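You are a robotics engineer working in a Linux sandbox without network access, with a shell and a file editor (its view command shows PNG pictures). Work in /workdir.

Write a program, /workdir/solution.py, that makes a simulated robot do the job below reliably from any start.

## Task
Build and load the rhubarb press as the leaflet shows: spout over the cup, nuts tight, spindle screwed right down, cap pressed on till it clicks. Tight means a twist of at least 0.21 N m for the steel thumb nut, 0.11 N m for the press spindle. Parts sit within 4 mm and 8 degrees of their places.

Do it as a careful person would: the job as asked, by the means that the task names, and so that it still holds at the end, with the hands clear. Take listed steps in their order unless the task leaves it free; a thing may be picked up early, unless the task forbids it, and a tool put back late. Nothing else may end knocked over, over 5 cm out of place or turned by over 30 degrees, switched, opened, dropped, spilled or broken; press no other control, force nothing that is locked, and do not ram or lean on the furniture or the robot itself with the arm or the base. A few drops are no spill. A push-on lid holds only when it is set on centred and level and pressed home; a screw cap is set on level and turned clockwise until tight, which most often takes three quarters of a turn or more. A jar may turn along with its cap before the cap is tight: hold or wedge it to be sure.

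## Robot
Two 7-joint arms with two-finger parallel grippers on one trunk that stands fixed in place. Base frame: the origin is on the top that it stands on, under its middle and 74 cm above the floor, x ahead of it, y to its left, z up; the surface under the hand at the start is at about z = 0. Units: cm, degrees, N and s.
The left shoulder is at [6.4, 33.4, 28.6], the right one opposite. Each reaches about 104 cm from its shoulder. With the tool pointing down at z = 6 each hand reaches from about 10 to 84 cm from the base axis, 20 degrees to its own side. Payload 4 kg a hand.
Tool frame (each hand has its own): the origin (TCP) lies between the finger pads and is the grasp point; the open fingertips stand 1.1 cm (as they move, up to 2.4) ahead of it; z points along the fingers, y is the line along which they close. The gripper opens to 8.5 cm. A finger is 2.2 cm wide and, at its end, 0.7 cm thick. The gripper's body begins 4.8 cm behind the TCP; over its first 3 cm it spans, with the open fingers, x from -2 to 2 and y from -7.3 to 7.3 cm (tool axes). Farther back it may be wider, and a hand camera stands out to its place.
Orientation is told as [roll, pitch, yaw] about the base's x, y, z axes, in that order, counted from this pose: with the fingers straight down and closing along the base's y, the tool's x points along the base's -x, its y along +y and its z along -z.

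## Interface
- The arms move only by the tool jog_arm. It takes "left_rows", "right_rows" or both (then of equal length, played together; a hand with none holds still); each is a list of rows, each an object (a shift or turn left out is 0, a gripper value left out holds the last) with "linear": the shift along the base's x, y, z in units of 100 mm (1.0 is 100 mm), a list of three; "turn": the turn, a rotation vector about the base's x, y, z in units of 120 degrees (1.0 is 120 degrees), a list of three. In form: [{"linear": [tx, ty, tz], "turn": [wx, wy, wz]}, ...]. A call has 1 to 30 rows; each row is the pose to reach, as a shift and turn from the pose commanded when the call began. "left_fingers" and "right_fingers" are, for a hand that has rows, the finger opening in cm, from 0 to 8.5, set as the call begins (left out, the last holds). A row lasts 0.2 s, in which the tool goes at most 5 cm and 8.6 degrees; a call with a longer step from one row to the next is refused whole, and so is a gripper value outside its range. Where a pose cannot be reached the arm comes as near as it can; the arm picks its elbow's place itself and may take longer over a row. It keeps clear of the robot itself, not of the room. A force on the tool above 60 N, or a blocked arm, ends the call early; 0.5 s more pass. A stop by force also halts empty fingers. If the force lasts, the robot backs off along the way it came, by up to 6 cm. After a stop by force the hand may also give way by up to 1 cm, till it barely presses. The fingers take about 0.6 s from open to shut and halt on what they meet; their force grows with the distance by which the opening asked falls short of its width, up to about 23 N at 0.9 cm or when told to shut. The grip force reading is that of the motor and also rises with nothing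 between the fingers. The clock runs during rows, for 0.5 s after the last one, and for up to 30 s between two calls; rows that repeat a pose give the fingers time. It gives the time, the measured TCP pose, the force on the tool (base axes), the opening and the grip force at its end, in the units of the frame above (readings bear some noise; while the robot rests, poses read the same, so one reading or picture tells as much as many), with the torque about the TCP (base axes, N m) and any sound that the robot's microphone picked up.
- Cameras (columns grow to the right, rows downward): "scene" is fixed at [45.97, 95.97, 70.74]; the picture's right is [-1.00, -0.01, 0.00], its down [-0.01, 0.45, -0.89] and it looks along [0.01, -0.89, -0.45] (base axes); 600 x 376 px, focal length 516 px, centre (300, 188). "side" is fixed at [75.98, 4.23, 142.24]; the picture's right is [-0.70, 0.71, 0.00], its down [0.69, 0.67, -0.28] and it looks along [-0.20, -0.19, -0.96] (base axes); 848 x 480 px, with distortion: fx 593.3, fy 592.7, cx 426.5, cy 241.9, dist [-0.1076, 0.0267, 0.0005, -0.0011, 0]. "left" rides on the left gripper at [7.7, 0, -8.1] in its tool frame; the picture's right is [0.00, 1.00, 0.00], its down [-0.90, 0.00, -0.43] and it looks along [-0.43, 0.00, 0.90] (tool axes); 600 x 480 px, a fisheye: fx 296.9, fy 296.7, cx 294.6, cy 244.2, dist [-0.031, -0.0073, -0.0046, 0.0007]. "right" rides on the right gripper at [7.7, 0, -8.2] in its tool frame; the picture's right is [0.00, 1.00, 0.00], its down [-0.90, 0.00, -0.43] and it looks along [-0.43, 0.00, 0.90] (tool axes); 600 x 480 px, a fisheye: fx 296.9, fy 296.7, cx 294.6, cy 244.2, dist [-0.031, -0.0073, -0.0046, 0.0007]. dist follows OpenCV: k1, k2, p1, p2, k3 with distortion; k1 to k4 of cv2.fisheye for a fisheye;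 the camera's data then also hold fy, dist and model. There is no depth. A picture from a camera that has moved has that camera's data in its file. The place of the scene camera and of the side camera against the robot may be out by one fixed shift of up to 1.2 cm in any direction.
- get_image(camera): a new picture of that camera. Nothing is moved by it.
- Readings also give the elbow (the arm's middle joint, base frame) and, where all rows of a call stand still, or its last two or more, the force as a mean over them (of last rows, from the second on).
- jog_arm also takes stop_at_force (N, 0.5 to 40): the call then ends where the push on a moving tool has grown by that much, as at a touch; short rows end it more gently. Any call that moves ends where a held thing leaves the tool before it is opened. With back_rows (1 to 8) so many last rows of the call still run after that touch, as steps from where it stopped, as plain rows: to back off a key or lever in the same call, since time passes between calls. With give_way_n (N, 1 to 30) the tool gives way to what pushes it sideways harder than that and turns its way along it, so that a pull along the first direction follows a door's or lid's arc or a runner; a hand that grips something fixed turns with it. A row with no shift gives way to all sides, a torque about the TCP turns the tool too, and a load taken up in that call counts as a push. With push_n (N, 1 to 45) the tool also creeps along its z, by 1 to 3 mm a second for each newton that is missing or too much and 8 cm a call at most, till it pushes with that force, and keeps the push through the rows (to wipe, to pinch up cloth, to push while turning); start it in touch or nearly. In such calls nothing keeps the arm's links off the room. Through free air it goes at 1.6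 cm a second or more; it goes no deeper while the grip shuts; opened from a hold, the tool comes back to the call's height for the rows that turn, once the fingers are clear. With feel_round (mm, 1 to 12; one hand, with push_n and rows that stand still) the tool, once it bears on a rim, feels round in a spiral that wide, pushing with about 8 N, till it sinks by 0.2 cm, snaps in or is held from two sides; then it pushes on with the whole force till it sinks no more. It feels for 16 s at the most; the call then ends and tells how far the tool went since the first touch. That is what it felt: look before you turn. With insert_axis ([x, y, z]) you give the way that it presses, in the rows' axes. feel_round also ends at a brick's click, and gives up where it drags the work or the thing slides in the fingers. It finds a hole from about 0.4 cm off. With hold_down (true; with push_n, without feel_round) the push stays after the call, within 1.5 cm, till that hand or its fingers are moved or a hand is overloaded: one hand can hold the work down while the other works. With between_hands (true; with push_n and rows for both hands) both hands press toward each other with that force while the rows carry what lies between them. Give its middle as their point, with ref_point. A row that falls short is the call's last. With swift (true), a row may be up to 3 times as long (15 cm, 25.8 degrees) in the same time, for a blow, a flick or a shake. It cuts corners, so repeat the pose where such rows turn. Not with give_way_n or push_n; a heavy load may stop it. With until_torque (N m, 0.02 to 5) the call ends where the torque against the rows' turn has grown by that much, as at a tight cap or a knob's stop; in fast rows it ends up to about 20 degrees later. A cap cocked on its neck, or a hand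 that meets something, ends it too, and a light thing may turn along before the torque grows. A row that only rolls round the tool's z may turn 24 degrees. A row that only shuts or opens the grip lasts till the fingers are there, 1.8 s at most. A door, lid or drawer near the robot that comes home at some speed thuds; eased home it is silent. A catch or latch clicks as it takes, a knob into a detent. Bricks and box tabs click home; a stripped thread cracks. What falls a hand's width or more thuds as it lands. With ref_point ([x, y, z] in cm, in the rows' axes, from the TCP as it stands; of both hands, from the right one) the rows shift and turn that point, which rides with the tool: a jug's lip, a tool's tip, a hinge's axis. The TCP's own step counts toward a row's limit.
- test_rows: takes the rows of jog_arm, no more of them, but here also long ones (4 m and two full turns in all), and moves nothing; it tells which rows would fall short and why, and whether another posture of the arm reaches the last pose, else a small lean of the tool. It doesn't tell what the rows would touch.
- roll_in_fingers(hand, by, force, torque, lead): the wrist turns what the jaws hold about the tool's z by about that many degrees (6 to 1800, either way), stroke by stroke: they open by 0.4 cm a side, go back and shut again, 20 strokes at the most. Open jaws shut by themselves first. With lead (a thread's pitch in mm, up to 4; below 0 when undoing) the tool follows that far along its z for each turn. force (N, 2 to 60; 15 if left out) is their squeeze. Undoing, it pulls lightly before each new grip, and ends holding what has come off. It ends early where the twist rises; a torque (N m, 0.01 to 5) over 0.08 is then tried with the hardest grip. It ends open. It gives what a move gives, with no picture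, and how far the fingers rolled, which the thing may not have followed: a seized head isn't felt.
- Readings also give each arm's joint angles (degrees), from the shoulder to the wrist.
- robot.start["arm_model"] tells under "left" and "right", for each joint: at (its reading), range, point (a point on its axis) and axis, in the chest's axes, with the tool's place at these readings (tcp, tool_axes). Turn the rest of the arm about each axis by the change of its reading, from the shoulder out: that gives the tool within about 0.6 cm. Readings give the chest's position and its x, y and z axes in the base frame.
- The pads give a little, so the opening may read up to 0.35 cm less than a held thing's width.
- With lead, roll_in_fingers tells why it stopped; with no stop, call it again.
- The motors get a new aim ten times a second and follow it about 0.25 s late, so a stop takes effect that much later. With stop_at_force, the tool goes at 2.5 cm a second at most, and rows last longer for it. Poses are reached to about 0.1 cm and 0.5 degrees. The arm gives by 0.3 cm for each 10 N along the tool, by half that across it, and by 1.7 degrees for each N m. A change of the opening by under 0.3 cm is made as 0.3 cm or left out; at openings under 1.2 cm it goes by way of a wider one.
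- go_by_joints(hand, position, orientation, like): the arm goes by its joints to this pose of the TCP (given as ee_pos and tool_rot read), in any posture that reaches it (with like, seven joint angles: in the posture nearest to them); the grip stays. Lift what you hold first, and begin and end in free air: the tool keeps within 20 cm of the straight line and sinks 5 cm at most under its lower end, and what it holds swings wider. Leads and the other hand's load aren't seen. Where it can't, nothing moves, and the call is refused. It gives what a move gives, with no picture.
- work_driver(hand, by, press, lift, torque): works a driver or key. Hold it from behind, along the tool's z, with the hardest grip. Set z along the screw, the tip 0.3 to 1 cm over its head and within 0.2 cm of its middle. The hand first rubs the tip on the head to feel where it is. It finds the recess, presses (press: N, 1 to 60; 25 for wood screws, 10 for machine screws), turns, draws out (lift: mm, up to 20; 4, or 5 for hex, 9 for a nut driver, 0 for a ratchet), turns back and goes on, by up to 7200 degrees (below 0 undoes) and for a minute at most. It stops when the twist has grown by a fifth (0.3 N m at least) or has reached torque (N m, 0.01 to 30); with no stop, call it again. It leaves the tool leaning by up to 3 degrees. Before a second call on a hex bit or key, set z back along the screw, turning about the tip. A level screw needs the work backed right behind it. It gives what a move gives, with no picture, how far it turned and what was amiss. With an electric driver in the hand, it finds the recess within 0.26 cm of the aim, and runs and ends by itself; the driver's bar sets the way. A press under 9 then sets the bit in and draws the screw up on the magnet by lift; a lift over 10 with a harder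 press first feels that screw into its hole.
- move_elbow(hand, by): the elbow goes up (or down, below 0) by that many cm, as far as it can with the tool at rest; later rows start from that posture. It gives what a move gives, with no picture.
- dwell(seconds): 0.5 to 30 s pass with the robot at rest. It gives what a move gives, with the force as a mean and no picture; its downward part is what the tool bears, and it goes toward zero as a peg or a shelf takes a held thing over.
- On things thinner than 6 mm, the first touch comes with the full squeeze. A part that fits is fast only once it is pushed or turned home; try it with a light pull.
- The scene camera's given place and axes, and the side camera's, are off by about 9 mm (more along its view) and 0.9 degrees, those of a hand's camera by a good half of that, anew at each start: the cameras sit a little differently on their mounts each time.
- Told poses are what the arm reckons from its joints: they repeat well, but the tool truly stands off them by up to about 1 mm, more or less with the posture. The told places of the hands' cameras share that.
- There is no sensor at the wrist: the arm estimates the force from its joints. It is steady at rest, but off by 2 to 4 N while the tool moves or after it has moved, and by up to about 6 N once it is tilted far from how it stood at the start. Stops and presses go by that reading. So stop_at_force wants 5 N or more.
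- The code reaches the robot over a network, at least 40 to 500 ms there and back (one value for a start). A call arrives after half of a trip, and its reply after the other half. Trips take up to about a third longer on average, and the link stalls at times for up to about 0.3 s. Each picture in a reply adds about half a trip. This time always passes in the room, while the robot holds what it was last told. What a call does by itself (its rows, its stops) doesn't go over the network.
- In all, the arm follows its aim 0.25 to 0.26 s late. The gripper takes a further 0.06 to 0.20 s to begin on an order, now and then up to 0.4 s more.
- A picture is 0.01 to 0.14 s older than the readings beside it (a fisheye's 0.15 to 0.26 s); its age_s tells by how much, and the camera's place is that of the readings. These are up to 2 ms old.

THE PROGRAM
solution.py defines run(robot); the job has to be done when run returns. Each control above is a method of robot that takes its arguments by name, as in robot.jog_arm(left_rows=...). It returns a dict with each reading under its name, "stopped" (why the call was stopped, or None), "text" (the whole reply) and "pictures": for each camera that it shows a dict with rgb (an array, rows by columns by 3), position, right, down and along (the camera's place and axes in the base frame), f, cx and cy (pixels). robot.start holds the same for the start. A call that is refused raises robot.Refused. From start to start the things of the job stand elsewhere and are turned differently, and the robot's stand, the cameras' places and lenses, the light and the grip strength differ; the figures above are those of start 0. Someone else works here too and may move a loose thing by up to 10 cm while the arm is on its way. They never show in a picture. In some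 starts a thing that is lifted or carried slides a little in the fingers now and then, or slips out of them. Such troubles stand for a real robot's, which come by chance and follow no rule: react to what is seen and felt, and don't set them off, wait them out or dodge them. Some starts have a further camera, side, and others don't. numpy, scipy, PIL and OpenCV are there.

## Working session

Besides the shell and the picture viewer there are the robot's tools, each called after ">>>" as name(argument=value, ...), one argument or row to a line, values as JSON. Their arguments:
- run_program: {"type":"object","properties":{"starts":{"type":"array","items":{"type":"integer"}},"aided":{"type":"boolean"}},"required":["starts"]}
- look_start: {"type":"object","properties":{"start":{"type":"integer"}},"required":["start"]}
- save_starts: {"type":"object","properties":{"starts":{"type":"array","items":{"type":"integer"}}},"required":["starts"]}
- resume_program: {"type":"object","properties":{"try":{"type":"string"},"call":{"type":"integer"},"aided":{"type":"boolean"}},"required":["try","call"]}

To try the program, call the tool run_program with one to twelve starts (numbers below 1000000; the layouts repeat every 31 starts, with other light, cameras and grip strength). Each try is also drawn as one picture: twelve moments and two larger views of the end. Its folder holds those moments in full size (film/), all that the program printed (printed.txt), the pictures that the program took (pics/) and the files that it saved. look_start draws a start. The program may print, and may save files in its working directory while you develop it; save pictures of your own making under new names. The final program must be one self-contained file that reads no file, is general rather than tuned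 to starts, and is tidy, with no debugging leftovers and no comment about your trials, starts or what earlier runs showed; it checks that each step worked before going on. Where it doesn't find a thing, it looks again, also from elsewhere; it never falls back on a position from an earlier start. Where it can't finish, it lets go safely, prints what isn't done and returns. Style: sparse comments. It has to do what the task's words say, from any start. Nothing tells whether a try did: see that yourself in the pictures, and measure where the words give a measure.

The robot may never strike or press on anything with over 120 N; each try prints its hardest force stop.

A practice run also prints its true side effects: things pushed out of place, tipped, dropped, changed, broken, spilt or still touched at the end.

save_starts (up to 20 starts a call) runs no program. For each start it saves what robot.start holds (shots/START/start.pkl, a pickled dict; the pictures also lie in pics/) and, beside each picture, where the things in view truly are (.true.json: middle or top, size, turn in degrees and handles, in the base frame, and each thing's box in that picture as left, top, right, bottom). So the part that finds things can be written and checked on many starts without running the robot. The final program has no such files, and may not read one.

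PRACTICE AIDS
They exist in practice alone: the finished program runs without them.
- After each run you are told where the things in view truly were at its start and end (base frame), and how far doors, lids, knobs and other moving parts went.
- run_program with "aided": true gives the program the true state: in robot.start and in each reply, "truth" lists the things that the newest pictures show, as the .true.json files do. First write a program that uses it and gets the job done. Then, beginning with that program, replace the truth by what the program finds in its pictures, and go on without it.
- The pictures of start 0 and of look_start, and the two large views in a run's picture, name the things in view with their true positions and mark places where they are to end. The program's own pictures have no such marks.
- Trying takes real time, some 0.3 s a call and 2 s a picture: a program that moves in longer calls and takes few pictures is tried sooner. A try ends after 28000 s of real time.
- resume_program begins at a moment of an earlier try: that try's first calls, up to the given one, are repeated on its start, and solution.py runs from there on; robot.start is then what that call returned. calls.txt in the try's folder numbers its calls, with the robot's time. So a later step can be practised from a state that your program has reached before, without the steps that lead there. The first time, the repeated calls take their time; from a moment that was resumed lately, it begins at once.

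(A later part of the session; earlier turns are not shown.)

```bash
cd /workdir; cat src/f_find.py src/g_world.py
```

```text
# ---------------------------------------------------------------- finding things

def ring(r, z, n=12):
    a = np.arange(n) * 2 * math.pi / n
    return np.c_[r * np.cos(a), r * np.sin(a), np.full(n, z)]


def spots(xs, ys, zs):
    return np.array(list(itertools.product(xs, ys, zs)), float)


LYING = resting("spindle", TILTS["spindle"][0])

# For each thing: the turns to try, and patches of its surface with their tones.
LOOKS = {
    "base": (range(0, 360, 4), [("red", np.vstack([ring(4, BED_Z, 6), spots([-8.5, 8.5], [-4, 4.5], [1]), spots([-2, 2], [-11.5], [1])]))]),
    "leaflet": (range(0, 360, 2), [("bench", spots([-19, -10, 0, 10, 19], [-1.5], [0])),
                                   ("thing", apply(LEAFLET_LEAN, spots([-20, -10, 0, 10, 20], [1.2, 5.6], [0]))),
                                   ("bench", spots([-22.5, 22.5], [0, 1], [0]))]),
    "cup": ([0], [("grey", ring(2.55, 3.6)), ("thing", ring(1.5, 3.6)), ("bench", ring(3.7, 3.6))]),
    "strainer": ([0], [("brass", ring(2.6, 2.5)), ("thing", ring(0.9, 2)), ("bench", ring(3.8, 2.5))]),
    "pan": (range(0, 360, 5), [("grey", np.vstack([ring(4.6, 2, 8), ring(1.5, 2, 3)])), ("bench", ring(6.5, 2)),
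                               ("thing", spots([-0.5, 0.5], [-6.3, -7.0, -7.7], [1.5]))]),
    "basket": (range(0, 22, 3), [("pine", ring(4.0, 5.8, 16)), ("bench", ring(5.4, 5.8))]),
    "bag": (range(0, 90, 6), [("pink", np.vstack([ring(2.0, 1.5, 8), ring(0.8, 1.5, 3)])), ("bench", ring(3.9, 1.5))]),
    "disc": ([0], [("pale", np.vstack([ring(2.4, 1, 8), ring(1.0, 1, 4)])), ("bench", ring(3.7, 1))]),
    "plate": ([0], [("walnut", ring(2.9, 1)), ("grey", ring(0.7, 2.8, 6)), ("bench", ring(4.4, 1))]),
    "beam": (range(0, 180, 2), [("red", spots([-9.3, -6, -2, 2, 6, 9.3], [-0.9, 0.9], [1.8])),
                                ("bench", np.vstack([spots([-8, 0, 8], [-2.7, 2.7], [1.8]), spots([-11, 11], [0], [1.8])]))]),
    "nut": ([0], [("grey", ring(0.95, 1.6, 8)), ("bench", ring(2.2, 1.6))]),
    "spindle": (range(0, 360, 6), [("brass", apply(LYING, spots([-1.0], [-0.6, 0, 0.6], [4.6, 5.0]))),
                                   ("thing", apply(LYING, spots([-0.3], [0], [0.7, 1.4, 2.1, 2.8, 6.3]))),
                                   ("bench", apply(LYING, spots([0], [-1.6, 1.6], [0.5, 2.0, 7.3])))]),
    "handle": (range(0, 180, 3), [("black", spots([-4.5, -2, 2, 4.5], [-0.5, 0.5], [1.3])),
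                                  ("bench", np.vstack([spots([-4, 0, 4], [-2, 2], [1.3]), spots([-6.2, 6.2], [0], [1.3])]))]),
    "cap": ([0], [("red", ring(0.6, 1.5, 6)), ("bench", ring(1.9, 1.5))]),
    "holder": (range(0, 90, 5), [("walnut", spots([-1.7, 1.7], [-1.7, 1.7], [4.5])), ("bench", ring(4.0, 4.5))]),
}


class Chart:
    """The bench from above, in layers of height, as several views show it."""

    def __init__(self, world, views, centre, half, step, skip=()):
        self.world, self.views, self.step, self.skip = world, views, step, skip
        axis = np.arange(-half, half, step)
        self.cells = np.dstack([*np.meshgrid(axis + centre[0], axis + centre[1]), np.zeros((len(axis),) * 2)])
        self.layers = {}

    def sights(self, z):
        """For each view, the pixels of a layer's cells and how much they tell."""
        if z not in self.layers:
            points, self.layers[z] = self.cells + UP * z, []
            for view in self.views:
                pixels = view.project(points)
                seen = view.inside(pixels)
                seen[seen] = ~self.world.hidden(view, points[seen], self.skip, grow=0.3)
                weight = seen * (view.pose[2, 3] - z) ** 2 * 2500 ** 2 / ((points - view.pose[:3, 3]) ** 2 @ np.ones(3)) ** 3
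                self.layers[z].append((view, np.int16(16 * np.clip(pixels, 0, 2000)), np.float16(weight)))
        return ((view, np.float32(pixels) / 16, np.float32(weight)) for view, pixels, weight in self.layers[z])

    def layer(self, z, tone):
        """Likeness to a tone, or for None the edges as complex numbers of twice their angle."""
        if (z, tone) not in self.layers:
            total, weights = (0.003 if tone else 0), 0.01
            for view, pixels, weight in self.sights(z):
                if tone:
                    value = likeness(view.sample(pixels, view.tones), tone)
                else:
                    image = view.sample(pixels, view.soft)
                    dx, dy = (cv2.Sobel(image, -1, *d) / (8 * view.level) for d in ((1, 0), (0, 1)))
                    xx, yy, xy = (cv2.GaussianBlur(v.sum(-1), (0, 0), 0.6) for v in (dx * dx, dy * dy, dx * dy))
                    value = (yy - xx - 2j * xy) / (xx + yy + 0.05 ** 2)
                total, weights = total + weight * value, weights + weight
            self.layers[z, tone] = (total / weights).ravel().astype(np.float32 if tone else np.complex64)
        return self.layers[z, tone]

    def gather(self, seeds, points, tone):
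        offsets = np.round(points[:, :2] / self.step).astype(int) @ [1, len(self.cells)]
        return np.array([self.layer(round(2 * z) / 2, tone).take(seeds + offset, mode="clip") for offset, z in zip(offsets, points[:, 2])])

    def bench(self):
        """Cells that show bare bench, and cells within its outline."""
        bare = self.layer(0, "bench").reshape(self.cells.shape[:2]) > 0.5
        labels = ndimage.label(ndimage.binary_opening(bare, iterations=3))[0]
        broad = (np.bincount(labels.ravel()) * self.step ** 2 > 120)[labels] & (labels > 0)
        top = np.zeros(bare.shape, np.uint8)
        if broad.any():
            cv2.fillConvexPoly(top, cv2.convexHull(np.argwhere(broad)[:, ::-1]), 1)
        return bare & (top > 0), top > 0

    def blots(self, name, most=3):
        """Free places with a patch of a thing's tone and size, the plainest and most central first."""
        size, cells = SHAPES[kind_of(name)].reach, self.cells.reshape(-1, 3)
        layer = np.maximum(self.layer(round(size) / 2, LOOKS[kind_of(name)][1][0][0]).reshape(self.cells.shape[:2]) - 0.3, 0)
        score = ndimage.gaussian_filter(layer, 0.45 * size / self.step) - ndimage.gaussian_filter(layer, 1.2 * size / self.step)
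        peaks = np.flatnonzero((score > 0.04) & (score == ndimage.maximum_filter(score, int(2 * size / self.step))))
        merit = score.flat[peaks] * np.exp(-np.linalg.norm(cells[peaks] - cells.mean(0), axis=1) / 20)
        return [spot for spot in cells[peaks[np.argsort(-merit)]] if not crowded(self.world, name, frame(spot))][:most]

    def search(self, kind, allowed=None, most=6):
        """The likeliest resting poses of a kind of thing, as (score, pose)."""
        turns, patches = LOOKS[kind]
        rest = LYING if kind == "spindle" else np.eye(4)
        edges = SHAPES[kind].edges_from(apply(inv(rest), UP * 200))
        points, ways = apply(rest, edges[:, :3]), edges[:, 3:] @ rest[:3, :3].T
        plain = (points[:, 2] < 6.2) & (np.abs(ways[:, 2]) < 0.92) & ((kind != "spindle") | (edges[:, 5] > 0.9))
        points, ways = points[plain], unit(ways[plain, :2]) @ [1, 1j]
        best, yaws = np.zeros(self.cells.shape[:2]), np.zeros(self.cells.shape[:2])
        for yaw in turns:
            R, seeds, score = rot("z", yaw).T, np.arange(best.size) if allowed is None else np.flatnonzero(allowed), 1.0
            for tone, patch in patches:
                share = self.gather(seeds, patch @ R, tone).mean(0)
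                score = score * (np.minimum(0.3 + share, 1) if tone == "bench" else share)
                seeds, score = seeds[score > 0.25], score[score > 0.25]
            if len(seeds):
                turned = np.conj(ways * np.exp(1j * math.radians(yaw)))[:, None] ** 2
                score = score * (self.gather(seeds, points @ R, None) * turned).real.mean(0)
                better = score > best.flat[seeds]
                best.flat[seeds[better]], yaws.flat[seeds[better]] = score[better], yaw
        peaks = np.flatnonzero((best > 0.03) & (best == ndimage.maximum_filter(best, int(3 / self.step))))
        peaks = peaks[np.argsort(-best.flat[peaks])][:most]
        return [(best.flat[i], flat(*self.cells.reshape(-1, 3)[i], yaws.flat[i]) @ rest) for i in peaks]


def best_views(world, name, pose, views):
    """The three views that show most of a thing from nearest by."""
    points = apply(pose, SHAPES[kind_of(name)].cloud)

    def merit(view):
        seen = view.inside(view.project(points)) & ~world.hidden(view, points, [name])
        return seen.mean() / np.linalg.norm(view.pose[:3, 3] - pose[:3, 3])

    return sorted(views, key=merit)[-3:]


def fit_resting(world, name, pose, views, reaches=(4, 3, 2, 1.5)):
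    """Pose of a thing that rests where it should, and how well the pictures bear it out."""
    def moved(x):
        return flat(*(middle[:2] + x[:2]), 0, math.degrees(x[2])) @ flat(*-middle[:2]) @ pose

    middle = apply(pose, UP * SHAPES[kind_of(name)].middle[2])
    turn = 0.1 if len(LOOKS[kind_of(name)][0]) > 1 or on_its_side(pose) else 0
    views = best_views(world, name, pose, views)
    sights = [Sight(v, SHAPES[kind_of(name)], lambda x, v=v, i=i: inv(v.pose) @ shifted(moved(x), [*x[3 + 2 * i:5 + 2 * i], 0]),
                    functools.partial(world.hidden, skip=[name])) for i, v in enumerate(views)]
    fit = Fit(sights, [1, 1, turn] + [0.1 * (len(views) > 1)] * 2 * len(views), reaches)
    return moved(fit.x), fit


def hole_shows(pose, views):
    """Evidence that the dark hole in the cap's underside lies where a pose has it."""
    evidence = 0
    for view in views:
        if unit(pose[:3, 3] - view.pose[:3, 3]) @ pose[:3, 2] > 0.25:
            middle, around = (view.sample(view.project(apply(pose, ring(r, 0))), view.rgb).sum(1) for r in (0.12, 0.75))
            evidence += 150 * (np.clip(1 - middle.mean() / np.median(around), 0, 0.3) - 0.12)
    return evidence


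def likeliest_rest(world, name, place, views):
    """How a fallen thing lies at about this place, and how well the pictures bear it out."""
    kind, fits = kind_of(name), []
    middle, rests = UP * SHAPES[kind].middle[2], [resting(kind, tilt) for tilt in TILTS[kind]]
    for offsets, step in (([(0, 0, 0), *ring(0.3 * SHAPES[kind].reach, 0, 4)], 30), ([(0, 0, 0)], 15)):
        for rest, offset in itertools.product(rests, offsets):
            for yaw in range(0, 360, step) if on_its_side(rest) else [0]:
                pose, fit = fit_resting(world, name, flat(*(place + offset)[:2], 0, yaw) @ rest, views, (12, 8, 5, 3, 2, 1.5))
                fit.evidence += hole_shows(pose, views) if kind == "cap" else 0
                fits.append((pose, fit))
        pose, fit = max(fits, key=lambda f: f[1].evidence)
        place = apply(pose, middle)
    note("rests", name, fit.support, {t: round(max(f.evidence for p, f in fits if abs(lean_of(p) - t) < 1)) for t in TILTS[kind]}, round(max([f.evidence for p, f in fits if p[:3, 2] @ pose[:3, 2] < -0.7], default=-99)), pose[:3, 3], dev=(fit.sights[0].view, fit))
    return pose, fit.support


def calibrate(world, views, camera, mount, rolled=()):
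    """The hand camera's true seat, and the base's pose, from views of the base and of the fingers.

    The rolled views differ by the last joint alone, so they share the arm's error."""
    base, shape = world.poses["base"], SHAPES["base"]
    hidden = functools.partial(world.hidden, skip=["base"])
    sights = []
    for view in views:
        sight = Sight(view, shape, lambda x, v=view: inv(v.pose) @ base @ twist(x), hidden)
        sight.match(np.zeros(6), 1)
        if sight.share > 0.3:
            fit = Fit([sight], [1, 1, 0.6, 0.012, 0.012, 0.05], (10, 8, 6, 4, 3, 2, 1.5))
            sights += [sight] if fit.support > 0.5 else []
    if not sights:
        return None
    for i, sight in enumerate(sights):
        sight.where = lambda x, v=sight.view, i=i: inv(v.told @ mount @ twist(x[:6]) @ twist(x[12 + 6 * i:18 + 6 * i])) @ base @ twist(x[6:12])
    spread = [0.6] * 3 + [0.008] * 3 + [2, 2, 0, 0, 0, 0.1]
    for sight in sights:
        spread += [0.004, 0.004, 0.004, 0, 0, 0] if sight.view in rolled else [0.05, 0.05, 0.1, 0.001, 0.001, 0.001]
    x = Fit(sights, spread, (30, 10, 4, 2), matched=True).x
    still = copy.copy(views[-1])
    still.light = np.mean([v.light for v in views if v.gap == still.gap], 0)
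    fingers = Sight(still, finger_shape(still.gap), lambda dx: inv(camera @ mount @ twist(x[:6] + dx)))
    starts = [[*d, 0, 0, 0] for d in itertools.product((-0.2, 0, 0.2), (-0.3, -0.15, 0, 0.15, 0.3), (-0.4, 0, 0.4))]
    tries = [Fit([fingers], [1, 1, 1, 0, 0, 0.01], (3, 2, 1.5), start) for start in starts]
    fingers.match(max(tries, key=lambda fit: fit.support).x, 1.5)
    fingers.where = lambda x: inv(camera @ mount @ twist(x[:6]))
    fit = Fit(sights + [fingers], spread, (10, 4, 2, 1.5), x, matched=True)
    return mount @ twist(fit.x[:6]), base @ twist(fit.x[6:12])


NAMES = "leaflet beam pan basket disc plate strainer bag1 bag2 cup holder handle spindle nut1 nut2 cap".split()
LEAST = {"base": 0.04, "basket": 0.1, "spindle": 0.06, "handle": 0.12, "cap": 0.13, "holder": 0.1}


def footprint(name, pose):
    return cv2.convexHull(np.float32(apply(pose, SHAPES[kind_of(name)].cloud)[:, :2]))


def crowded(world, name, pose):
    """Whether the middle of a thing at this pose lies on another's ground."""
    middle = tuple(apply(pose, SHAPES[kind_of(name)].middle)[:2])
    return any(cv2.pointPolygonTest(footprint(other, at), middle, True) > -0.3 for other, at in world.poses.items()
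               if other != name and (name != "base" or other not in world.built))


def find(world, chart, name, allowed=None):
    """The best resting pose for a thing in a chart that no other thing takes, or None."""
    kind, found = kind_of(name), []
    if kind == "spindle" and "holder" in world.poses:
        upright = world.poses["holder"] @ flat(0, 0, 0.4)
        pose, fit = fit_resting(world, name, upright, chart.views, (3, 2, 1.5))
        if tone_share(world, chart.views, name, apply(upright, ring(1.1, 5.5)), "brass") > 0.4:
            return pose
    for score, pose in chart.search(kind, allowed):
        if score > LEAST.get(kind, 0.2) and not crowded(world, name, pose):
            poses = [pose @ inv(LYING) @ resting(kind, tilt) for tilt in TILTS[kind]] if kind == "spindle" else [pose]
            pose, fit = max((fit_resting(world, name, pose, chart.views) for pose in poses), key=lambda f: f[1].support - lean_of(f[0]) / 250)
            if fit.support > 0.35 and score * fit.support > LEAST.get(kind, 0.2) and not (kind == "nut" and is_brass(world, chart.views, name, pose)):
                found.append((score * fit.support, pose))
    return max(found, key=lambda f: f[0])[1] if found else None


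def tone_share(world, views, name, points, tone):
    """How much of what the views show of these points has that tone."""
    shares = []
    for view in views:
        pixels = view.project(points)
        seen = view.inside(pixels) & ~world.hidden(view, points, [name])
        shares += list(likeness(view.sample(pixels, view.tones), tone)[seen])
    return sum(shares) / (len(shares) + 0.5)


def is_brass(world, views, name, pose):
    """A glare can make a brass nut look white, but not from every side."""
    return any(tone_share(world, [v], name, apply(pose, ring(r, 1.6)), "brass") > 0.2 for v in views for r in (0.9, 1.45))


def red_places(world, views):
    """Places where the base may stand, the likeliest first: broad red patches with bench around."""
    chart = Chart(world, views, (45, 0), 80, 1.0)
    red, bench = (chart.layer(z, tone).reshape(chart.cells.shape[:2]) for z, tone in ((3, "red"), (0, "bench")))
    score = ndimage.gaussian_filter(red, 5) * ndimage.gaussian_filter(bench, 14)
    peaks = np.flatnonzero((score > 0.01) & (score == ndimage.maximum_filter(score, 25)))
    return [chart.cells.reshape(-1, 3)[i] for i in peaks[np.argsort(-score.flat[peaks])]]


# ---------------------------------------------------------------- the room and paths through it

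TALLEST, GRAIN = 27.0, 0.75


def kind_of(name):
    return name.rstrip("0123456789")


class World:
    """Where things are, and how much room there is among them."""

    def __init__(self):
        self.poses = {}
        self.fixtures = [Shape([tube(4.8, 0, 6), box(8.5, 3.8, 4, 14, x=-2.5), box(5, 2.3, 12, 100, x=-3)])]
        self.parked, self.built = {}, []
        self.gaps, self.corner = None, None
        self.walls = np.array([[0, 0, -np.inf]])
        self.free = np.zeros((0, 4))

    def put(self, name, pose):
        """Notes where a thing is; what is built on the base goes along with it."""
        for rider in self.built if name == "base" else ():
            self.poses[rider] = pose @ inv(self.poses["base"]) @ self.poses[rider]
        self.poses[name] = pose

    def clutter(self, points):
        """Distance to whatever is not part of the job."""
        if self.gaps is None:
            return points[..., 2] - TALLEST
        x, y, z = np.moveaxis((points - self.corner) / GRAIN, -1, 0)
        return ndimage.map_coordinates(self.gaps, [y, x, z], order=1, mode="nearest")

    def things(self, skip=(), also=()):
        return [(SHAPES[kind_of(name)], pose) for name, pose in [*self.poses.items(), *also] if name not in skip]

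    def clearance(self, points, radii, skip=(), sunk=0.0, most=4.0):
        """Least distance to anything, for each row of balls."""
        room = np.minimum(points[..., 2] + sunk, most + radii)
        room = np.minimum(room, self.clutter(points))
        room = np.minimum(room, -(points[..., :2] @ self.walls[:, :2].T + self.walls[:, 2]).max(-1))
        for shape, pose in self.things(skip) + [(shape, np.eye(4)) for shape in [*self.fixtures, *self.parked.values()]]:
            near = np.linalg.norm(points - apply(pose, shape.middle), axis=-1) < shape.reach + most + radii
            if near.any():
                local = apply(inv(pose), points[near])
                room[near] = np.minimum(room[near], shape.distance(local))
        return (room - radii).min(-1)

    def hidden(self, view, points, skip=(), grow=0.08):
        """Which points the fingers or other things hide from a view."""
        eye, hidden = view.pose[:3, 3], np.zeros(len(points), bool)
        rays = unit(points - eye)
        fingers = [] if view.tool is None else [(finger_shape(view.gap), view.tool)]
        for shape, pose in self.things(skip, view.load.items()) + fingers:
            toward = apply(pose, shape.middle) - eye
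            near = toward @ toward - (rays @ toward) ** 2 < (shape.reach + 2 * grow) ** 2
            if near.any():
                back = inv(pose)
                hidden[near] |= shape.hides(apply(back, eye), apply(back, points[near] - 3 * grow * rays[near]), grow)
        return hidden


def carry(poses, points):
    return np.einsum("nij,mj->nmi", poses[:, :3, :3], points) + poses[:, None, :3, 3]


def link_clearance(arm, world, q, balls):
    """Room between the arm's links and the things or its own hand."""
    tools, joints, _ = arm.chain(q)
    t = np.linspace(0, 1, 7)[None, :, None]
    upper, fore = (joints[:, i:i + 1] + t * (joints[:, i + 2:i + 3] - joints[:, i:i + 1]) for i in (1, 3))
    links = np.hstack([upper[:, 3:], fore])
    bulky = balls[balls[:, 3] > 0.8]
    own = np.linalg.norm(carry(tools, bulky[:, :3])[:, :, None] - upper[:, None, :5], axis=-1) - bulky[:, 3:] - 5.0
    return np.minimum(world.clearance(links, np.full(links.shape[1], 5.0)), own.min((1, 2)))


def plan_path(arm, world, balls, start, goal, margin=2.0):
    """Clear ways from one posture to another, as lists of postures, the cheapest first."""
    def room(q):
        return np.minimum(world.clearance(carry(arm.chain(q)[0], balls[:, :3]), balls[:, 3]), link_clearance(arm, world, q, balls))

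    known = {}

    def clear(a, b):
        key = (a.tobytes(), b.tobytes())
        if key not in known:
            ends = arm.chain([a, b])[0]
            n = 3 + int(np.abs(a - b).max() / 6 + np.linalg.norm(ends[0, :3, 3] - ends[1, :3, 3]) / 1.5)
            r = room(np.linspace(a, b, n))
            wanted = np.full(n, margin)
            for end, posture in ((0, start), (-1, goal)):
                if (a, b)[end] is posture:
                    wanted = np.minimum(wanted, r[end] - 0.1 + 0.4 * np.abs(np.linspace(0, 1, n) + end) * margin)
            known[key] = bool((r >= wanted).all())
        return known[key]

    def above(q):
        T = arm.chain(q)[0][0]
        w = T[:3, 3] - arm.wrist * T[:3, 2] - arm.shoulder
        inward = unit([w[0], w[1], 0]) * np.clip((50 - math.hypot(w[0], w[1])) / 30, -0.7, 0.7)
        lifts = [(dz, pull) for dz in (3, 7, 12, 18, 26) for pull in (0, 1)]
        goals = np.array([shifted(T, dz * (UP + pull * inward)) for dz, pull in lifts])
        found, ok = arm.refine(np.tile(q, (len(goals), 1)), goals, np.array([1, 1, 0, 1, 1, 1, 1.0]), 15)
        ok &= (arm.slack(found) > 0.3) & (np.abs(found - q).max(1) < 70)
        return [(0, q)] + [(dz + pull, f) for (dz, pull), f, good in zip(lifts, found, ok) if good]

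    ends = []
    for (_, a), (_, b) in sorted(itertools.product(above(start), above(goal)), key=lambda ab: ab[0][0] + ab[1][0]):
        if (a is start or clear(start, a)) and (b is goal or clear(b, goal)):
            ends.append((a, b))
            if clear(a, b):
                yield [q for q in (a, b) if q is not start and q is not goal] + [goal]
    random = np.random.default_rng(0)
    for a, b in ends[::max(len(ends) // 12, 1)]:
        detours = a + random.random((40, 1)) * (b - a) + random.normal(size=(40, 7)) * [15, 10, 5, 15, 5, 15, 60]
        for via in detours[(room(detours) > margin) & (arm.slack(detours) > 0.5)][:12]:
            if clear(a, via) and clear(via, b):
                yield [q for q in (a, via, b) if q is not start and q is not goal] + [goal]


def map_walls(world, bench, shoulders):
    """Walls may rise wherever the bench ends, but not where the leaflet's reader would stand."""
    inside = [bench[:, :2], *(ring(20, 0)[:, :2] + shoulder[:2] for shoulder in shoulders)]
    for name, pose in world.poses.items():
        if name == "leaflet":
            front = pose[:2, 1] * np.sign(pose[:2, 1] @ (world.poses["base"] - pose)[:2, 3])
            inside.append(bench[:, :2] + 35 * front)
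        else:
            inside.append(ring(12, 0)[:, :2] + pose[:2, 3])
    corners = cv2.approxPolyDP(cv2.convexHull(np.float32(np.vstack(inside))), 1.5, True)
    world.walls = ConvexHull(corners[:, 0]).equations


def map_clutter(world, views, shoulders):
    """Bounds the height of whatever else stands about, and notes where the bench is bare."""
    chart = Chart(world, views, world.poses["base"][:2, 3], 72, GRAIN)
    top = chart.bench()[1]
    map_walls(world, chart.cells[top], shoulders)

    def sees_bench(points):
        seen, bare = np.zeros((2, len(points)), bool)
        for view in views:
            pixels = view.project(points)
            shown = view.inside(pixels) & ~world.hidden(view, points, grow=0.5)
            seen |= shown
            bare |= shown & (likeness(view.sample(pixels, view.tones), "bench") > 0.5)
        return seen, bare

    seen, bare = np.zeros((2, *top.shape), bool)
    seen[top], bare[top] = sees_bench(chart.cells[top])
    known = np.zeros(top.shape, np.uint8)
    for name, pose in world.poses.items():
        cv2.fillConvexPoly(known, np.int32(np.round((footprint(name, pose) - chart.cells[0, 0, :2]) / chart.step)), 1)
    known = ndimage.binary_dilation(known, iterations=2)
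    for shape in world.fixtures:
        known |= shape.distance(chart.cells.reshape(-1, 3) + 5 * UP).reshape(top.shape) < 4
    other = ndimage.binary_opening(ndimage.binary_erosion(top, iterations=2) & seen & ~bare & ~known, np.ones((2, 2)))
    heights = np.interp(ndimage.distance_transform_edt(~top) * chart.step, [8, 9, 30, 31], [0, 6, 6, TALLEST])
    for z in np.arange(0.5, TALLEST, 1.5):
        heights[other] = z + 1.5
        if other.any():
            other[other] = ~sees_bench(chart.cells[other] + UP * (z + 1.5))[1]
    levels = np.arange(0, 36, chart.step)
    world.gaps = np.float32(ndimage.distance_transform_edt(heights[..., None] <= levels) * chart.step - 0.6)
    world.corner = chart.cells[0, 0]
    room = ndimage.distance_transform_edt(top & (heights == 0) & (bare | known)) * chart.step
    world.free = np.dstack([chart.cells, room])[::4, ::4].reshape(-1, 4)
```

```bash
cd /workdir; cat src/h_hand.py src/i_plan.py src/j_eye.py
```

```text
# ---------------------------------------------------------------- one arm at work

class Trouble(Exception):
    """A step did not go as it should."""


class Hand:
    """One arm with its gripper, its camera and what it holds."""

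    def __init__(self, robot, side, world, readings):
        self.robot, self.side, self.world, self.reply = robot, side, world, readings
        self.arm = Arm(robot.start, side)
        self.aim = self.pose
        self.camera = inv(self.pose) @ View(robot.start["pictures"][side]).told
        self.mount, self.calibrated = np.eye(4), False
        self.load, self.hold, self.seat, self.held, self.chances = None, None, None, None, 0
        self.sounds = ""
        world.fixtures.append(Shape([tube(5.0, 0, 33, 0.0, *self.arm.shoulder[:2])]))

    def reading(self, name):
        return np.array(self.reply[f"{self.side}_{name}"])

    pose = property(lambda self: reading_frame(self.reply, self.side))
    joints = property(lambda self: self.reading("joint angles"))
    gap = property(lambda self: float(self.reading("finger_gap")))
    force = property(lambda self: self.reading("contact_force"))

    def order(self, control, **arguments):
        self.reply.update(getattr(self.robot, control)(**arguments))
        self.sounds += "".join(line for line in self.reply["text"].splitlines() if line.startswith("heard"))
        if self.load is not None and not self.holding():
            self.aim = self.pose
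            raise Trouble(f"the {self.load} slipped out of the fingers")
        return self.reply["stopped"]

    def holding(self):
        return self.load is not None and self.gap > self.held - min(0.6 * self.held, 0.7)

    def jog(self, poses, fingers=None, **options):
        rows = [{"linear": list((T[:3, 3] - self.aim[:3, 3]) / 10), "turn": list(turn_between(self.aim, T) / 120)} for T in poses]
        if fingers is not None:
            options[self.side + "_fingers"] = float(np.clip(fingers, 0, 8.5))
        stopped = self.order("jog_arm", **{self.side + "_rows": rows}, **options)
        strayed = np.linalg.norm(self.pose[:3, 3] - poses[-1][:3, 3]) > 0.5
        self.aim = self.pose if stopped or strayed or "push_n" in options or "give_way_n" in options else poses[-1]
        return stopped

    def slide(self, goal, step=2.5, **options):
        """Goes straight to a pose; tells why it stopped short, if it did."""
        start = self.aim
        n = max(1, math.ceil(max(np.linalg.norm(goal[:3, 3] - start[:3, 3]) / step, np.linalg.norm(turn_between(start, goal)) / 6)))
        poses = [between(start, goal, (i + 1) / n) for i in range(n)]
        for first in range(0, n, 30):
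            stopped = self.jog(poses[first:first + 30], **options)
            if stopped:
                return stopped
        return None

    def fingers(self, gap):
        self.jog([self.aim] * 3, gap)

    def press(self, force, **options):
        """Pushes straight down."""
        return self.jog([self.aim] * 5, push_n=force, insert_axis=[0, 0, -1], **options)

    def turn_about(self, point, degrees, force):
        """Turns anticlockwise about the upright through a point, pushing down the while."""
        n = math.ceil(abs(degrees) / 6)
        rows = [{"turn": [0, 0, degrees * (i + 1) / n / 120]} for i in range(n)]
        self.order("jog_arm", **{self.side + "_rows": rows}, ref_point=[*(point - self.aim[:3, 3])[:2], 0], push_n=force, insert_axis=[0, 0, -1])
        self.aim = self.pose

    def swing(self, q, goal=None):
        """Goes by the joints to a posture, in pieces that keep the tool near their chords."""
        way = np.linspace(self.joints, q, 25)
        poses = self.arm.chain(way)[0]
        if goal is not None:
            poses[-1] = goal
        done = 0
        while done < 24:
            for end in range(24, done, -1):
                p = poses[done:end + 1, :3, 3]
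                bow = np.linalg.norm(p - np.linspace(p[0], p[-1], len(p)), axis=1).max()
                if bow < 14 and p[:, 2].min() > min(p[0, 2], p[-1, 2]) - 3:
                    break
            angles = Rotation.from_matrix(poses[end, :3, :3] @ DOWN).as_euler("xyz", degrees=True)
            stopped = self.order("go_by_joints", hand=self.side, position=list(poses[end, :3, 3]), orientation=list(angles), like=list(way[end]))
            self.aim, done = self.pose if stopped else poses[end], end
            if stopped:
                raise Trouble("stopped on the way: " + stopped)

    def balls(self, gap=None):
        balls = hand_balls(self.gap if gap is None else gap)
        if self.load is None:
            return balls
        cloud = apply(self.seat, SHAPES[kind_of(self.load)].cloud)
        return np.vstack([balls, np.c_[cloud, np.zeros(len(cloud))]])

    def travel(self, q, goal=None):
        """Takes a clear way to a posture; tells whether there was one."""
        for refusals in range(3):
            path = next(itertools.islice(plan_path(self.arm, self.world, self.balls(), self.joints, q), refusals * 3, None), None)
            if path is None:
                break
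            try:
                for via in path:
                    self.swing(via, goal if via is q else None)
                return True
            except self.robot.Refused as refusal:
                note("refused", refusal, self.joints, via)
        return False

    def reachable(self, ways, gap, most=12):
        """Those of some (cost, posture, ...) that a clear way leads to; like postures are tried only once."""
        tried = []
        for way in ways:
            if len(tried) < most and all(np.abs(way[1] - q).max() > 8 for q in tried):
                tried.append(way[1])
                if next(plan_path(self.arm, self.world, self.balls(gap), self.joints, way[1]), None):
                    yield way

    def shift(self, goal):
        """A short move that ends more exactly than a jog does."""
        q, reached = (v[0] for v in self.arm.refine([self.joints], goal[None]))
        with contextlib.suppress(self.robot.Refused):
            if reached and self.arm.slack(q) > 0.2 and np.abs(q - self.joints).max() < 20:
                return self.swing(q, goal)
        self.slide(goal)

    def postures(self, poses, balls, give=0.0):
        """A posture for each pose, and what it costs; the cost is infinite where there is none."""
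        q, cost = np.zeros((len(poses), 7)), np.full(len(poses), np.inf)
        for swivel in (0, 30, -30, 60, -60):
            left = np.flatnonzero(np.isinf(cost))
            if len(left):
                q[left], slack = self.arm.solve(poses[left], swivel)
                good = (slack > 0.6 - give / 2) & (link_clearance(self.arm, self.world, q[left], balls) > 1.2 - give)
                cost[left[good]] = abs(swivel) / 2 + 20 * np.maximum(1.2 - slack[good], 0)
        return q, cost

    def visit(self, poses, costs=0.0, roll=0):
        """Goes to the handiest of these poses that it can; gives its index, or None."""
        poses, balls = np.array(poses), self.balls()
        q, cost = self.postures(poses, balls)
        cost += costs + 0.2 * np.abs(q - self.joints).max(1) + self.arm.cramped(q, roll)
        cost[self.world.clearance(carry(poses, balls[:, :3]), balls[:, 3]) < 1.5] = np.inf
        for i in np.argsort(cost)[:5]:
            if np.isfinite(cost[i]) and self.travel(q[i], poses[i]):
                return i
        return None

    def looking(self, at, yaw, pitch, distance):
        T = tool_frame((0, 0, 0), yaw, pitch)
        eye = T @ self.camera @ self.mount
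        return shifted(T, at - distance * eye[:3, 2] - eye[:3, 3])

    def look(self):
        picture = self.robot.get_image(camera=self.side)["pictures"][self.side]
        return View(picture, self.mount, self.pose, round(self.gap, 2), {self.load: self.pose @ self.seat} if self.load else {})

    def park(self):
        """Folds the arm up over its own shoulder."""
        self.slide(raised(self.aim, np.clip(44 - self.aim[2, 3], 0, 10)))
        q = self.joints
        if not self.travel(np.array([q[0], -8, 0, 40, 0, 110, q[6]])):
            raise Trouble(f"the {self.side} arm finds no way to fold up")
        joints = [*self.arm.chain(self.joints)[1][0, 1::2], self.pose[:3, 3]]
        points = np.vstack([np.linspace(a, b, 5) for a, b in zip(joints, joints[1:])])
        self.world.parked[self.side] = Shape([Solid(frame(p), (6, 6, 6), 0.0) for p in points])


# ---------------------------------------------------------------- choosing grips

ROUND, QUARTERS = range(0, 360, 15), range(0, 360, 90)
PITCHES = (0, 10, -10, 20, -20, 32, -32, 45, -45, 58)
HOVER = 7.0


class Hold:
    """A way to hold a thing: the grip's height and radius from its axis, the least height of the
    fingertips, the width there and the opening to come in with; turns leave the thing the same."""

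    def __init__(self, height, lowest, width, wide, turns=ROUND, radius=0.0):
        self.height, self.lowest, self.width, self.wide, self.turns, self.radius = height, lowest, width, wide, turns, radius
        self.parting = min(width + 0.9, 8.5)


HOLDS = {
    "cup": Hold(2.3, 1.0, 5.4, 7.2),
    "strainer": Hold(2.25, 1.2, 5.7, 7.4),
    "pan": Hold(1.4, 0.5, 0.3, 2.4, [0], radius=5.35),
    "basket": Hold(5.2, 4.0, 0.65, 2.4, np.arange(16) * 22.5, radius=4.02),
    "bag": Hold(0.95, 0.15, 5.4, 7.4, QUARTERS),
    "disc": Hold(0.55, 0.1, 5.8, 7.4),
    "plate": Hold(2.0, 1.25, 2.8, 4.4),
    "beam": Hold(1.0, 0.15, 3.4, 5.0, [0, 180]),
    "nut": Hold(1.05, 0.4, 2.85, 4.5),
    "spindle": Hold(4.8, 4.3, 3.0, 4.5),
    "handle": Hold(0.7, 0.12, 2.2, 3.8, [0, 180]),
    "cap": Hold(0.9, 0.25, 2.2, 3.8),
}

# A lying spindle whose collar is hemmed in can be moved by its square, by its thread or end to end.
SPARE_HOLDS = [Hold(6.8, 0.5, 0.96, 2.3), Hold(2.4, 0.12, 1.2, 2.4), Hold(0.8, 0.12, 1.2, 2.4), Hold(3.85, 0.1, 7.7, 8.5)]


def lying_grips(hold):
    """Tool poses in the lying spindle's frame, and what they cost; the camera is best placed behind the pin."""
    if hold.width > 7:
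        return [(tool_frame((0, 0, hold.height), 0, -90) @ flat(0, 0, 0.35 - tip_lead(hold.width), roll), 50) for roll in (90, -90)]
    grips, height = [], apply(LYING, UP * hold.height)[2]
    for yaw, sign in ((0, -1), (180, 1)):
        for pitch in range(66 if hold in SPARE_HOLDS else 24, 106, 6):
            depth = min(deepest(height - hold.lowest, pitch - lean_of(LYING)), 0.8) if hold in SPARE_HOLDS else 0.8
            if depth > 0.25:
                tool = tool_frame((0, 0, hold.height), yaw, sign * pitch) @ flat(0, 0, depth - tip_lead(hold.width))
                grips.append((tool, 0.8 * abs(pitch - 42) + 25 * (yaw == 0)))
    return grips


def righting_grips(hold, tilt, goal):
    """Tool poses in a round thing's frame that reach it both at its tilt and at another, and what they cost."""
    grips, wall = [], UP * np.linspace(hold.height - 0.45, hold.height + 0.45, 10)[:, None]
    for lean, yaw, aside, depth in itertools.product(range(-180, 181, 10), (0, 180), (-0.6, 0, 0.6), (0.3, 0.6, 0.9)):
        slant = max(abs(lean + tilt), abs(lean + goal))
        tool = frame(UP * hold.height, rot("y", lean)) @ tool_frame((0, 0, 0), yaw) @ flat(aside, 0, depth - tip_lead(hold.width))
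        x, _, z = apply(inv(tool), wall).T
        covered = np.mean((np.abs(x) < 0.9) & (z < tip_lead(hold.width) - 0.15))
        if slant < 76 and covered > 0.55:
            grips.append((tool, 0.5 * slant + 60 * (1 - covered) + 5 * abs(aside) - 10 * depth))
    return grips


def deepest(room, pitch):
    """How far the fingertips may reach past a grip that has so much room under it."""
    return (room - 0.8 * abs(math.sin(math.radians(pitch)))) / math.cos(math.radians(pitch))


def standing_grips(kind, hold, plumb):
    """Tool poses in a thing's frame, and what they cost."""
    grips = []
    for pitch in PITCHES:
        depth = min(deepest(hold.height - hold.lowest, pitch), 0.42 if kind == "bag" else 1.6)  # a bag let go from a deep grip tumbles
        if depth > 0.1 and abs(pitch) <= plumb:
            for around in range(-135, 136, 15) if kind == "pan" else [90] if kind == "basket" else [0]:
                for yaw in (0, 180) if hold.radius else [0]:
                    tool = tool_frame((0, hold.radius, hold.height), yaw, pitch) @ flat(0, 0, depth - tip_lead(hold.width))
                    grips.append((flat(0, 0, 0, around) @ tool, 0.8 * abs(pitch)))
    return grips


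def rate_grips(hand, name, poses, grips, rise, gaps, give=0.0):
    """For each pose of a thing and each grip: the posture with the hand raised over it, and a cost; give eases the margins."""
    world, kind = hand.world, kind_of(name)
    tools = (poses[:, None] @ grips[None]).reshape(-1, 4, 4)
    balls = np.vstack([hand_balls(gap) for gap in gaps])
    body = balls[balls[:, 3] > 0.5]
    own = np.array([(SHAPES[kind].distance(apply(grip, body[:, :3])) - body[:, 3]).min() for grip in grips])
    points = carry(tools, balls[:, :3])
    room = np.where(((points[..., 2] - balls[:, 3]).min(1) > -give) & np.tile(own > 0.2 - 2 * give, len(poses)), 2.0, -1.0)
    for dz in np.linspace(0, rise, 3 + int(rise / 1.6)):
        left = room > 0.1 - give
        room[left] = np.minimum(room[left], world.clearance(points[left] + UP * dz, balls[:, 3], [name], sunk=9, most=2))
    q, cost = np.zeros((len(tools), 7)), np.full(len(tools), np.inf)
    left = np.flatnonzero(room > 0.1 - give)
    if len(left):
        low, price = hand.postures(tools[left], balls, give)
        lifted = tools[left]
        lifted[:, 2, 3] += rise
        q[left], reached = hand.arm.refine(low, lifted)
        cost[left] = np.where(reached & (hand.arm.slack(q[left]) > 0.4 - give / 2), price + 60 * np.maximum(1 - room[left], 0) ** 2, np.inf)
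    return q.reshape(len(poses), len(grips), 7), cost.reshape(len(poses), len(grips))


def turned(pose, turns):
    return np.array([pose @ flat(0, 0, 0, turn) for turn in turns])
# ---------------------------------------------------------------- looking about

class Scout:
    """Moves a hand's camera about and keeps the world up to date."""

    def __init__(self, robot):
        self.robot, self.world = robot, World()
        readings = dict(robot.start)
        self.hands = [Hand(robot, side, self.world, readings) for side in ("left", "right")]
        self.hand = self.main = None
        self.astray, self.doubts = {}, collections.Counter()

    def use(self, hand):
        if hand is not self.hand:
            for other in self.hands:
                if other is not hand and other.side not in self.world.parked:
                    other.park()
            self.world.parked.pop(hand.side, None)
            self.hand = hand

    def look_at(self, place, earlier=(), distance=43.0, pitches=(25, 10, -8)):
        """A list with one view from above a place, turned well away from the earlier ones, or with none."""
        hand = self.hand
        ways = [(yaw, pitch, distance + more) for yaw in ROUND for pitch in pitches for more in (0, 6)
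                if all(abs(wrap(yaw - heading(-view.tool[:3, 0]))) >= 80 for view in earlier)]
        costs = np.array([16 * pitches.index(pitch) + 3 * (far - distance) for _, pitch, far in ways])
        return [] if hand.visit([hand.looking(place, *way) for way in ways], costs) is None else [hand.look()]

    def look_round(self, place, count, *how):
        views = []
        for _ in range(count):
            views += self.look_at(place, views, *how)
        return views

    def roll_round(self):
        """Views of the base from close above, between which only the wrist rolls."""
        hand, views = self.hand, []
        above = self.world.poses["base"][:3, 3] + 24 * UP
        if hand.visit([tool_frame(above, yaw) for yaw in ROUND]) is not None:
            q = hand.joints
            for roll in np.array([120, 0, -120]) * math.copysign(1, q[6]):
                if hand.travel(np.r_[q[:6], roll]):
                    views.append(hand.look())
        return views

    def calibrate(self, views, rolled=()):
        hand, views = self.hand, [*views, *rolled]
        result = calibrate(self.world, views, hand.camera, hand.mount, rolled)
        note("calibrated", len(views), result and np.r_[result[0][:3, 3], Rotation.from_matrix(result[0][:3, :3]).as_rotvec()], result and result[1][:3, 3])
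        if result is None:
            return False
        hand.mount, base = result
        hand.calibrated = True
        self.world.put("base", base)
        for view in views:
            view.pose = view.told @ hand.mount
        return True

    def find_base(self):
        """Finds the base, and calibrates the nearer arm's camera on it; gives the views taken."""
        world, start = self.world, self.robot.start
        views = [View(picture, tool=reading_frame(start, name) if name in ("left", "right") else None, gap=8.5)
                 for name, picture in start["pictures"].items()]
        places = red_places(world, views)[:3] + [np.array([x, y, 0.0]) for y in (-40, 40, 0) for x in (45, 70)]
        for _ in range(10):
            place = places.pop(0) if places else None
            if place is None:
                break
            self.use(min(self.hands, key=lambda hand: np.linalg.norm(hand.arm.shoulder - place)))
            world.poses.clear()
            views = self.look_at(place)
            found = Chart(world, views, place, 30, 0.4).search("base") if views else []
            if found and found[0][0] > 0.25:
                world.poses["base"] = found[0][1]
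                for _ in range(2):
                    views += self.look_at(found[0][1][:3, 3], views)
                if len(views) > 1 and self.calibrate(views):
                    return views
                places.insert(0, found[0][1][:3, 3])
        raise Trouble("the press base is not to be found")

    def take_stock(self, views):
        """Finds all that the views show; gives points spread over the bench."""
        world = self.world
        for view in views:
            view.pose = view.told @ self.hand.mount
        world.poses = {"base": world.poses["base"]}
        chart = Chart(world, views, world.poses["base"][:2, 3], 62, 0.3)
        top = chart.bench()[1]
        for name in NAMES:
            pose = find(world, chart, name, ndimage.binary_dilation(top, iterations=10))
            if pose is not None:
                world.poses[name] = pose
        chart.layers.clear()
        map_clutter(world, views, [hand.arm.shoulder for hand in self.hands])
        for hand in self.hands:
            hand.arm.low[1] = -40
        return chart.cells[::20, ::20][ndimage.binary_erosion(top, iterations=30)[::20, ::20]]

    def survey(self):
        """Finds every part, looking more closely wherever one is, or may be, far from all views."""
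        world = self.world
        views = self.find_base()
        self.main = self.hand
        bench, tried = self.take_stock(views), [world.poses["base"][:3, 3]]
        self.calibrate(views, self.roll_round())
        for _ in range(5):
            missing = [name for name in NAMES if name not in world.poses and name not in ("leaflet", "holder")]
            wanted = np.array([pose[:3, 3] for name, pose in world.poses.items() if name != "leaflet"]) * [1, 1, 0]
            wanted = wanted[distances(wanted, tried).min(1) > 19]
            if missing and not len(wanted):
                wanted = bench[(distances(bench, tried).min(1) > 17) & ~world.hidden(views[0], bench)]
            note("survey", len(views), "missing", missing, "wanted", len(wanted))
            if not len(wanted):
                break
            for _ in range(3):
                if len(wanted):
                    near = distances(wanted, wanted) < 17
                    group = near[np.argmax(near.sum(1) - 0.1 * distances(wanted, tried[:1])[:, 0])]
                    tried.append(wanted[group].mean(0))
                    views += self.look_at(tried[-1], (), 41)
                    wanted = wanted[~group]
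            bench = self.take_stock(views)

    def check(self, name, views):
        """Whether a loose thing still stands where it was; None where the views can't tell."""
        pose, fit = fit_resting(self.world, name, self.world.poses[name], views, (8, 5, 3, 2, 1.5))
        if max(sight.share for sight in fit.sights) < 0.3:
            return None
        note("check", name, fit.support, pose[:2, 3] - self.world.poses[name][:2, 3])
        there = bool(fit.support > max(0.4 - 0.08 * self.doubts[name], 0.2))
        if there:
            self.world.put(name, pose)
        return there

    def look_closely(self, name, place):
        """Whether a thing that can tumble lies at a place; notes how."""
        world, kind = self.world, kind_of(name)
        world.poses[name] = flat(*place[:2])
        views = self.look_round(np.r_[place[:2], 1.0], 3, 20, (-8, 5, 25))
        del world.poses[name]
        if views:
            pose, support = likeliest_rest(world, name, place, views)
            if support > 0.4 and not crowded(world, name, pose):
                world.poses[name] = pose
        return name in world.poses

    def search(self, name, place, views=()):
        """Looks for a thing that is not where it was, in ever wider circles."""
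        world, views, tried = self.world, list(views), []
        skip = [name, *world.built] if name == "base" else [name]
        for count, distance, half in ((0, 0, 12), (1, 32, 16), (2, 36, 24), (3, 46, 45)):
            views += self.look_round(place * [1, 1, 0], count, distance)
            if not views:
                continue
            chart = Chart(world, views, place, half, 0.25, skip)
            pose = find(world, chart, name)
            note("search", name, len(views), pose is not None and pose[:2, 3] - place[:2])
            if 180 in TILTS.get(kind_of(name), ()):
                for spot in [*([] if pose is None else [pose[:3, 3]]), *chart.blots(name)]:
                    if all(np.linalg.norm((spot - other)[:2]) > 1.5 for other in tried):
                        tried.append(spot)
                        if self.look_closely(name, spot):
                            return
            elif pose is not None:
                return world.put(name, pose)
        raise Trouble(f"the {name} is not to be found")
```

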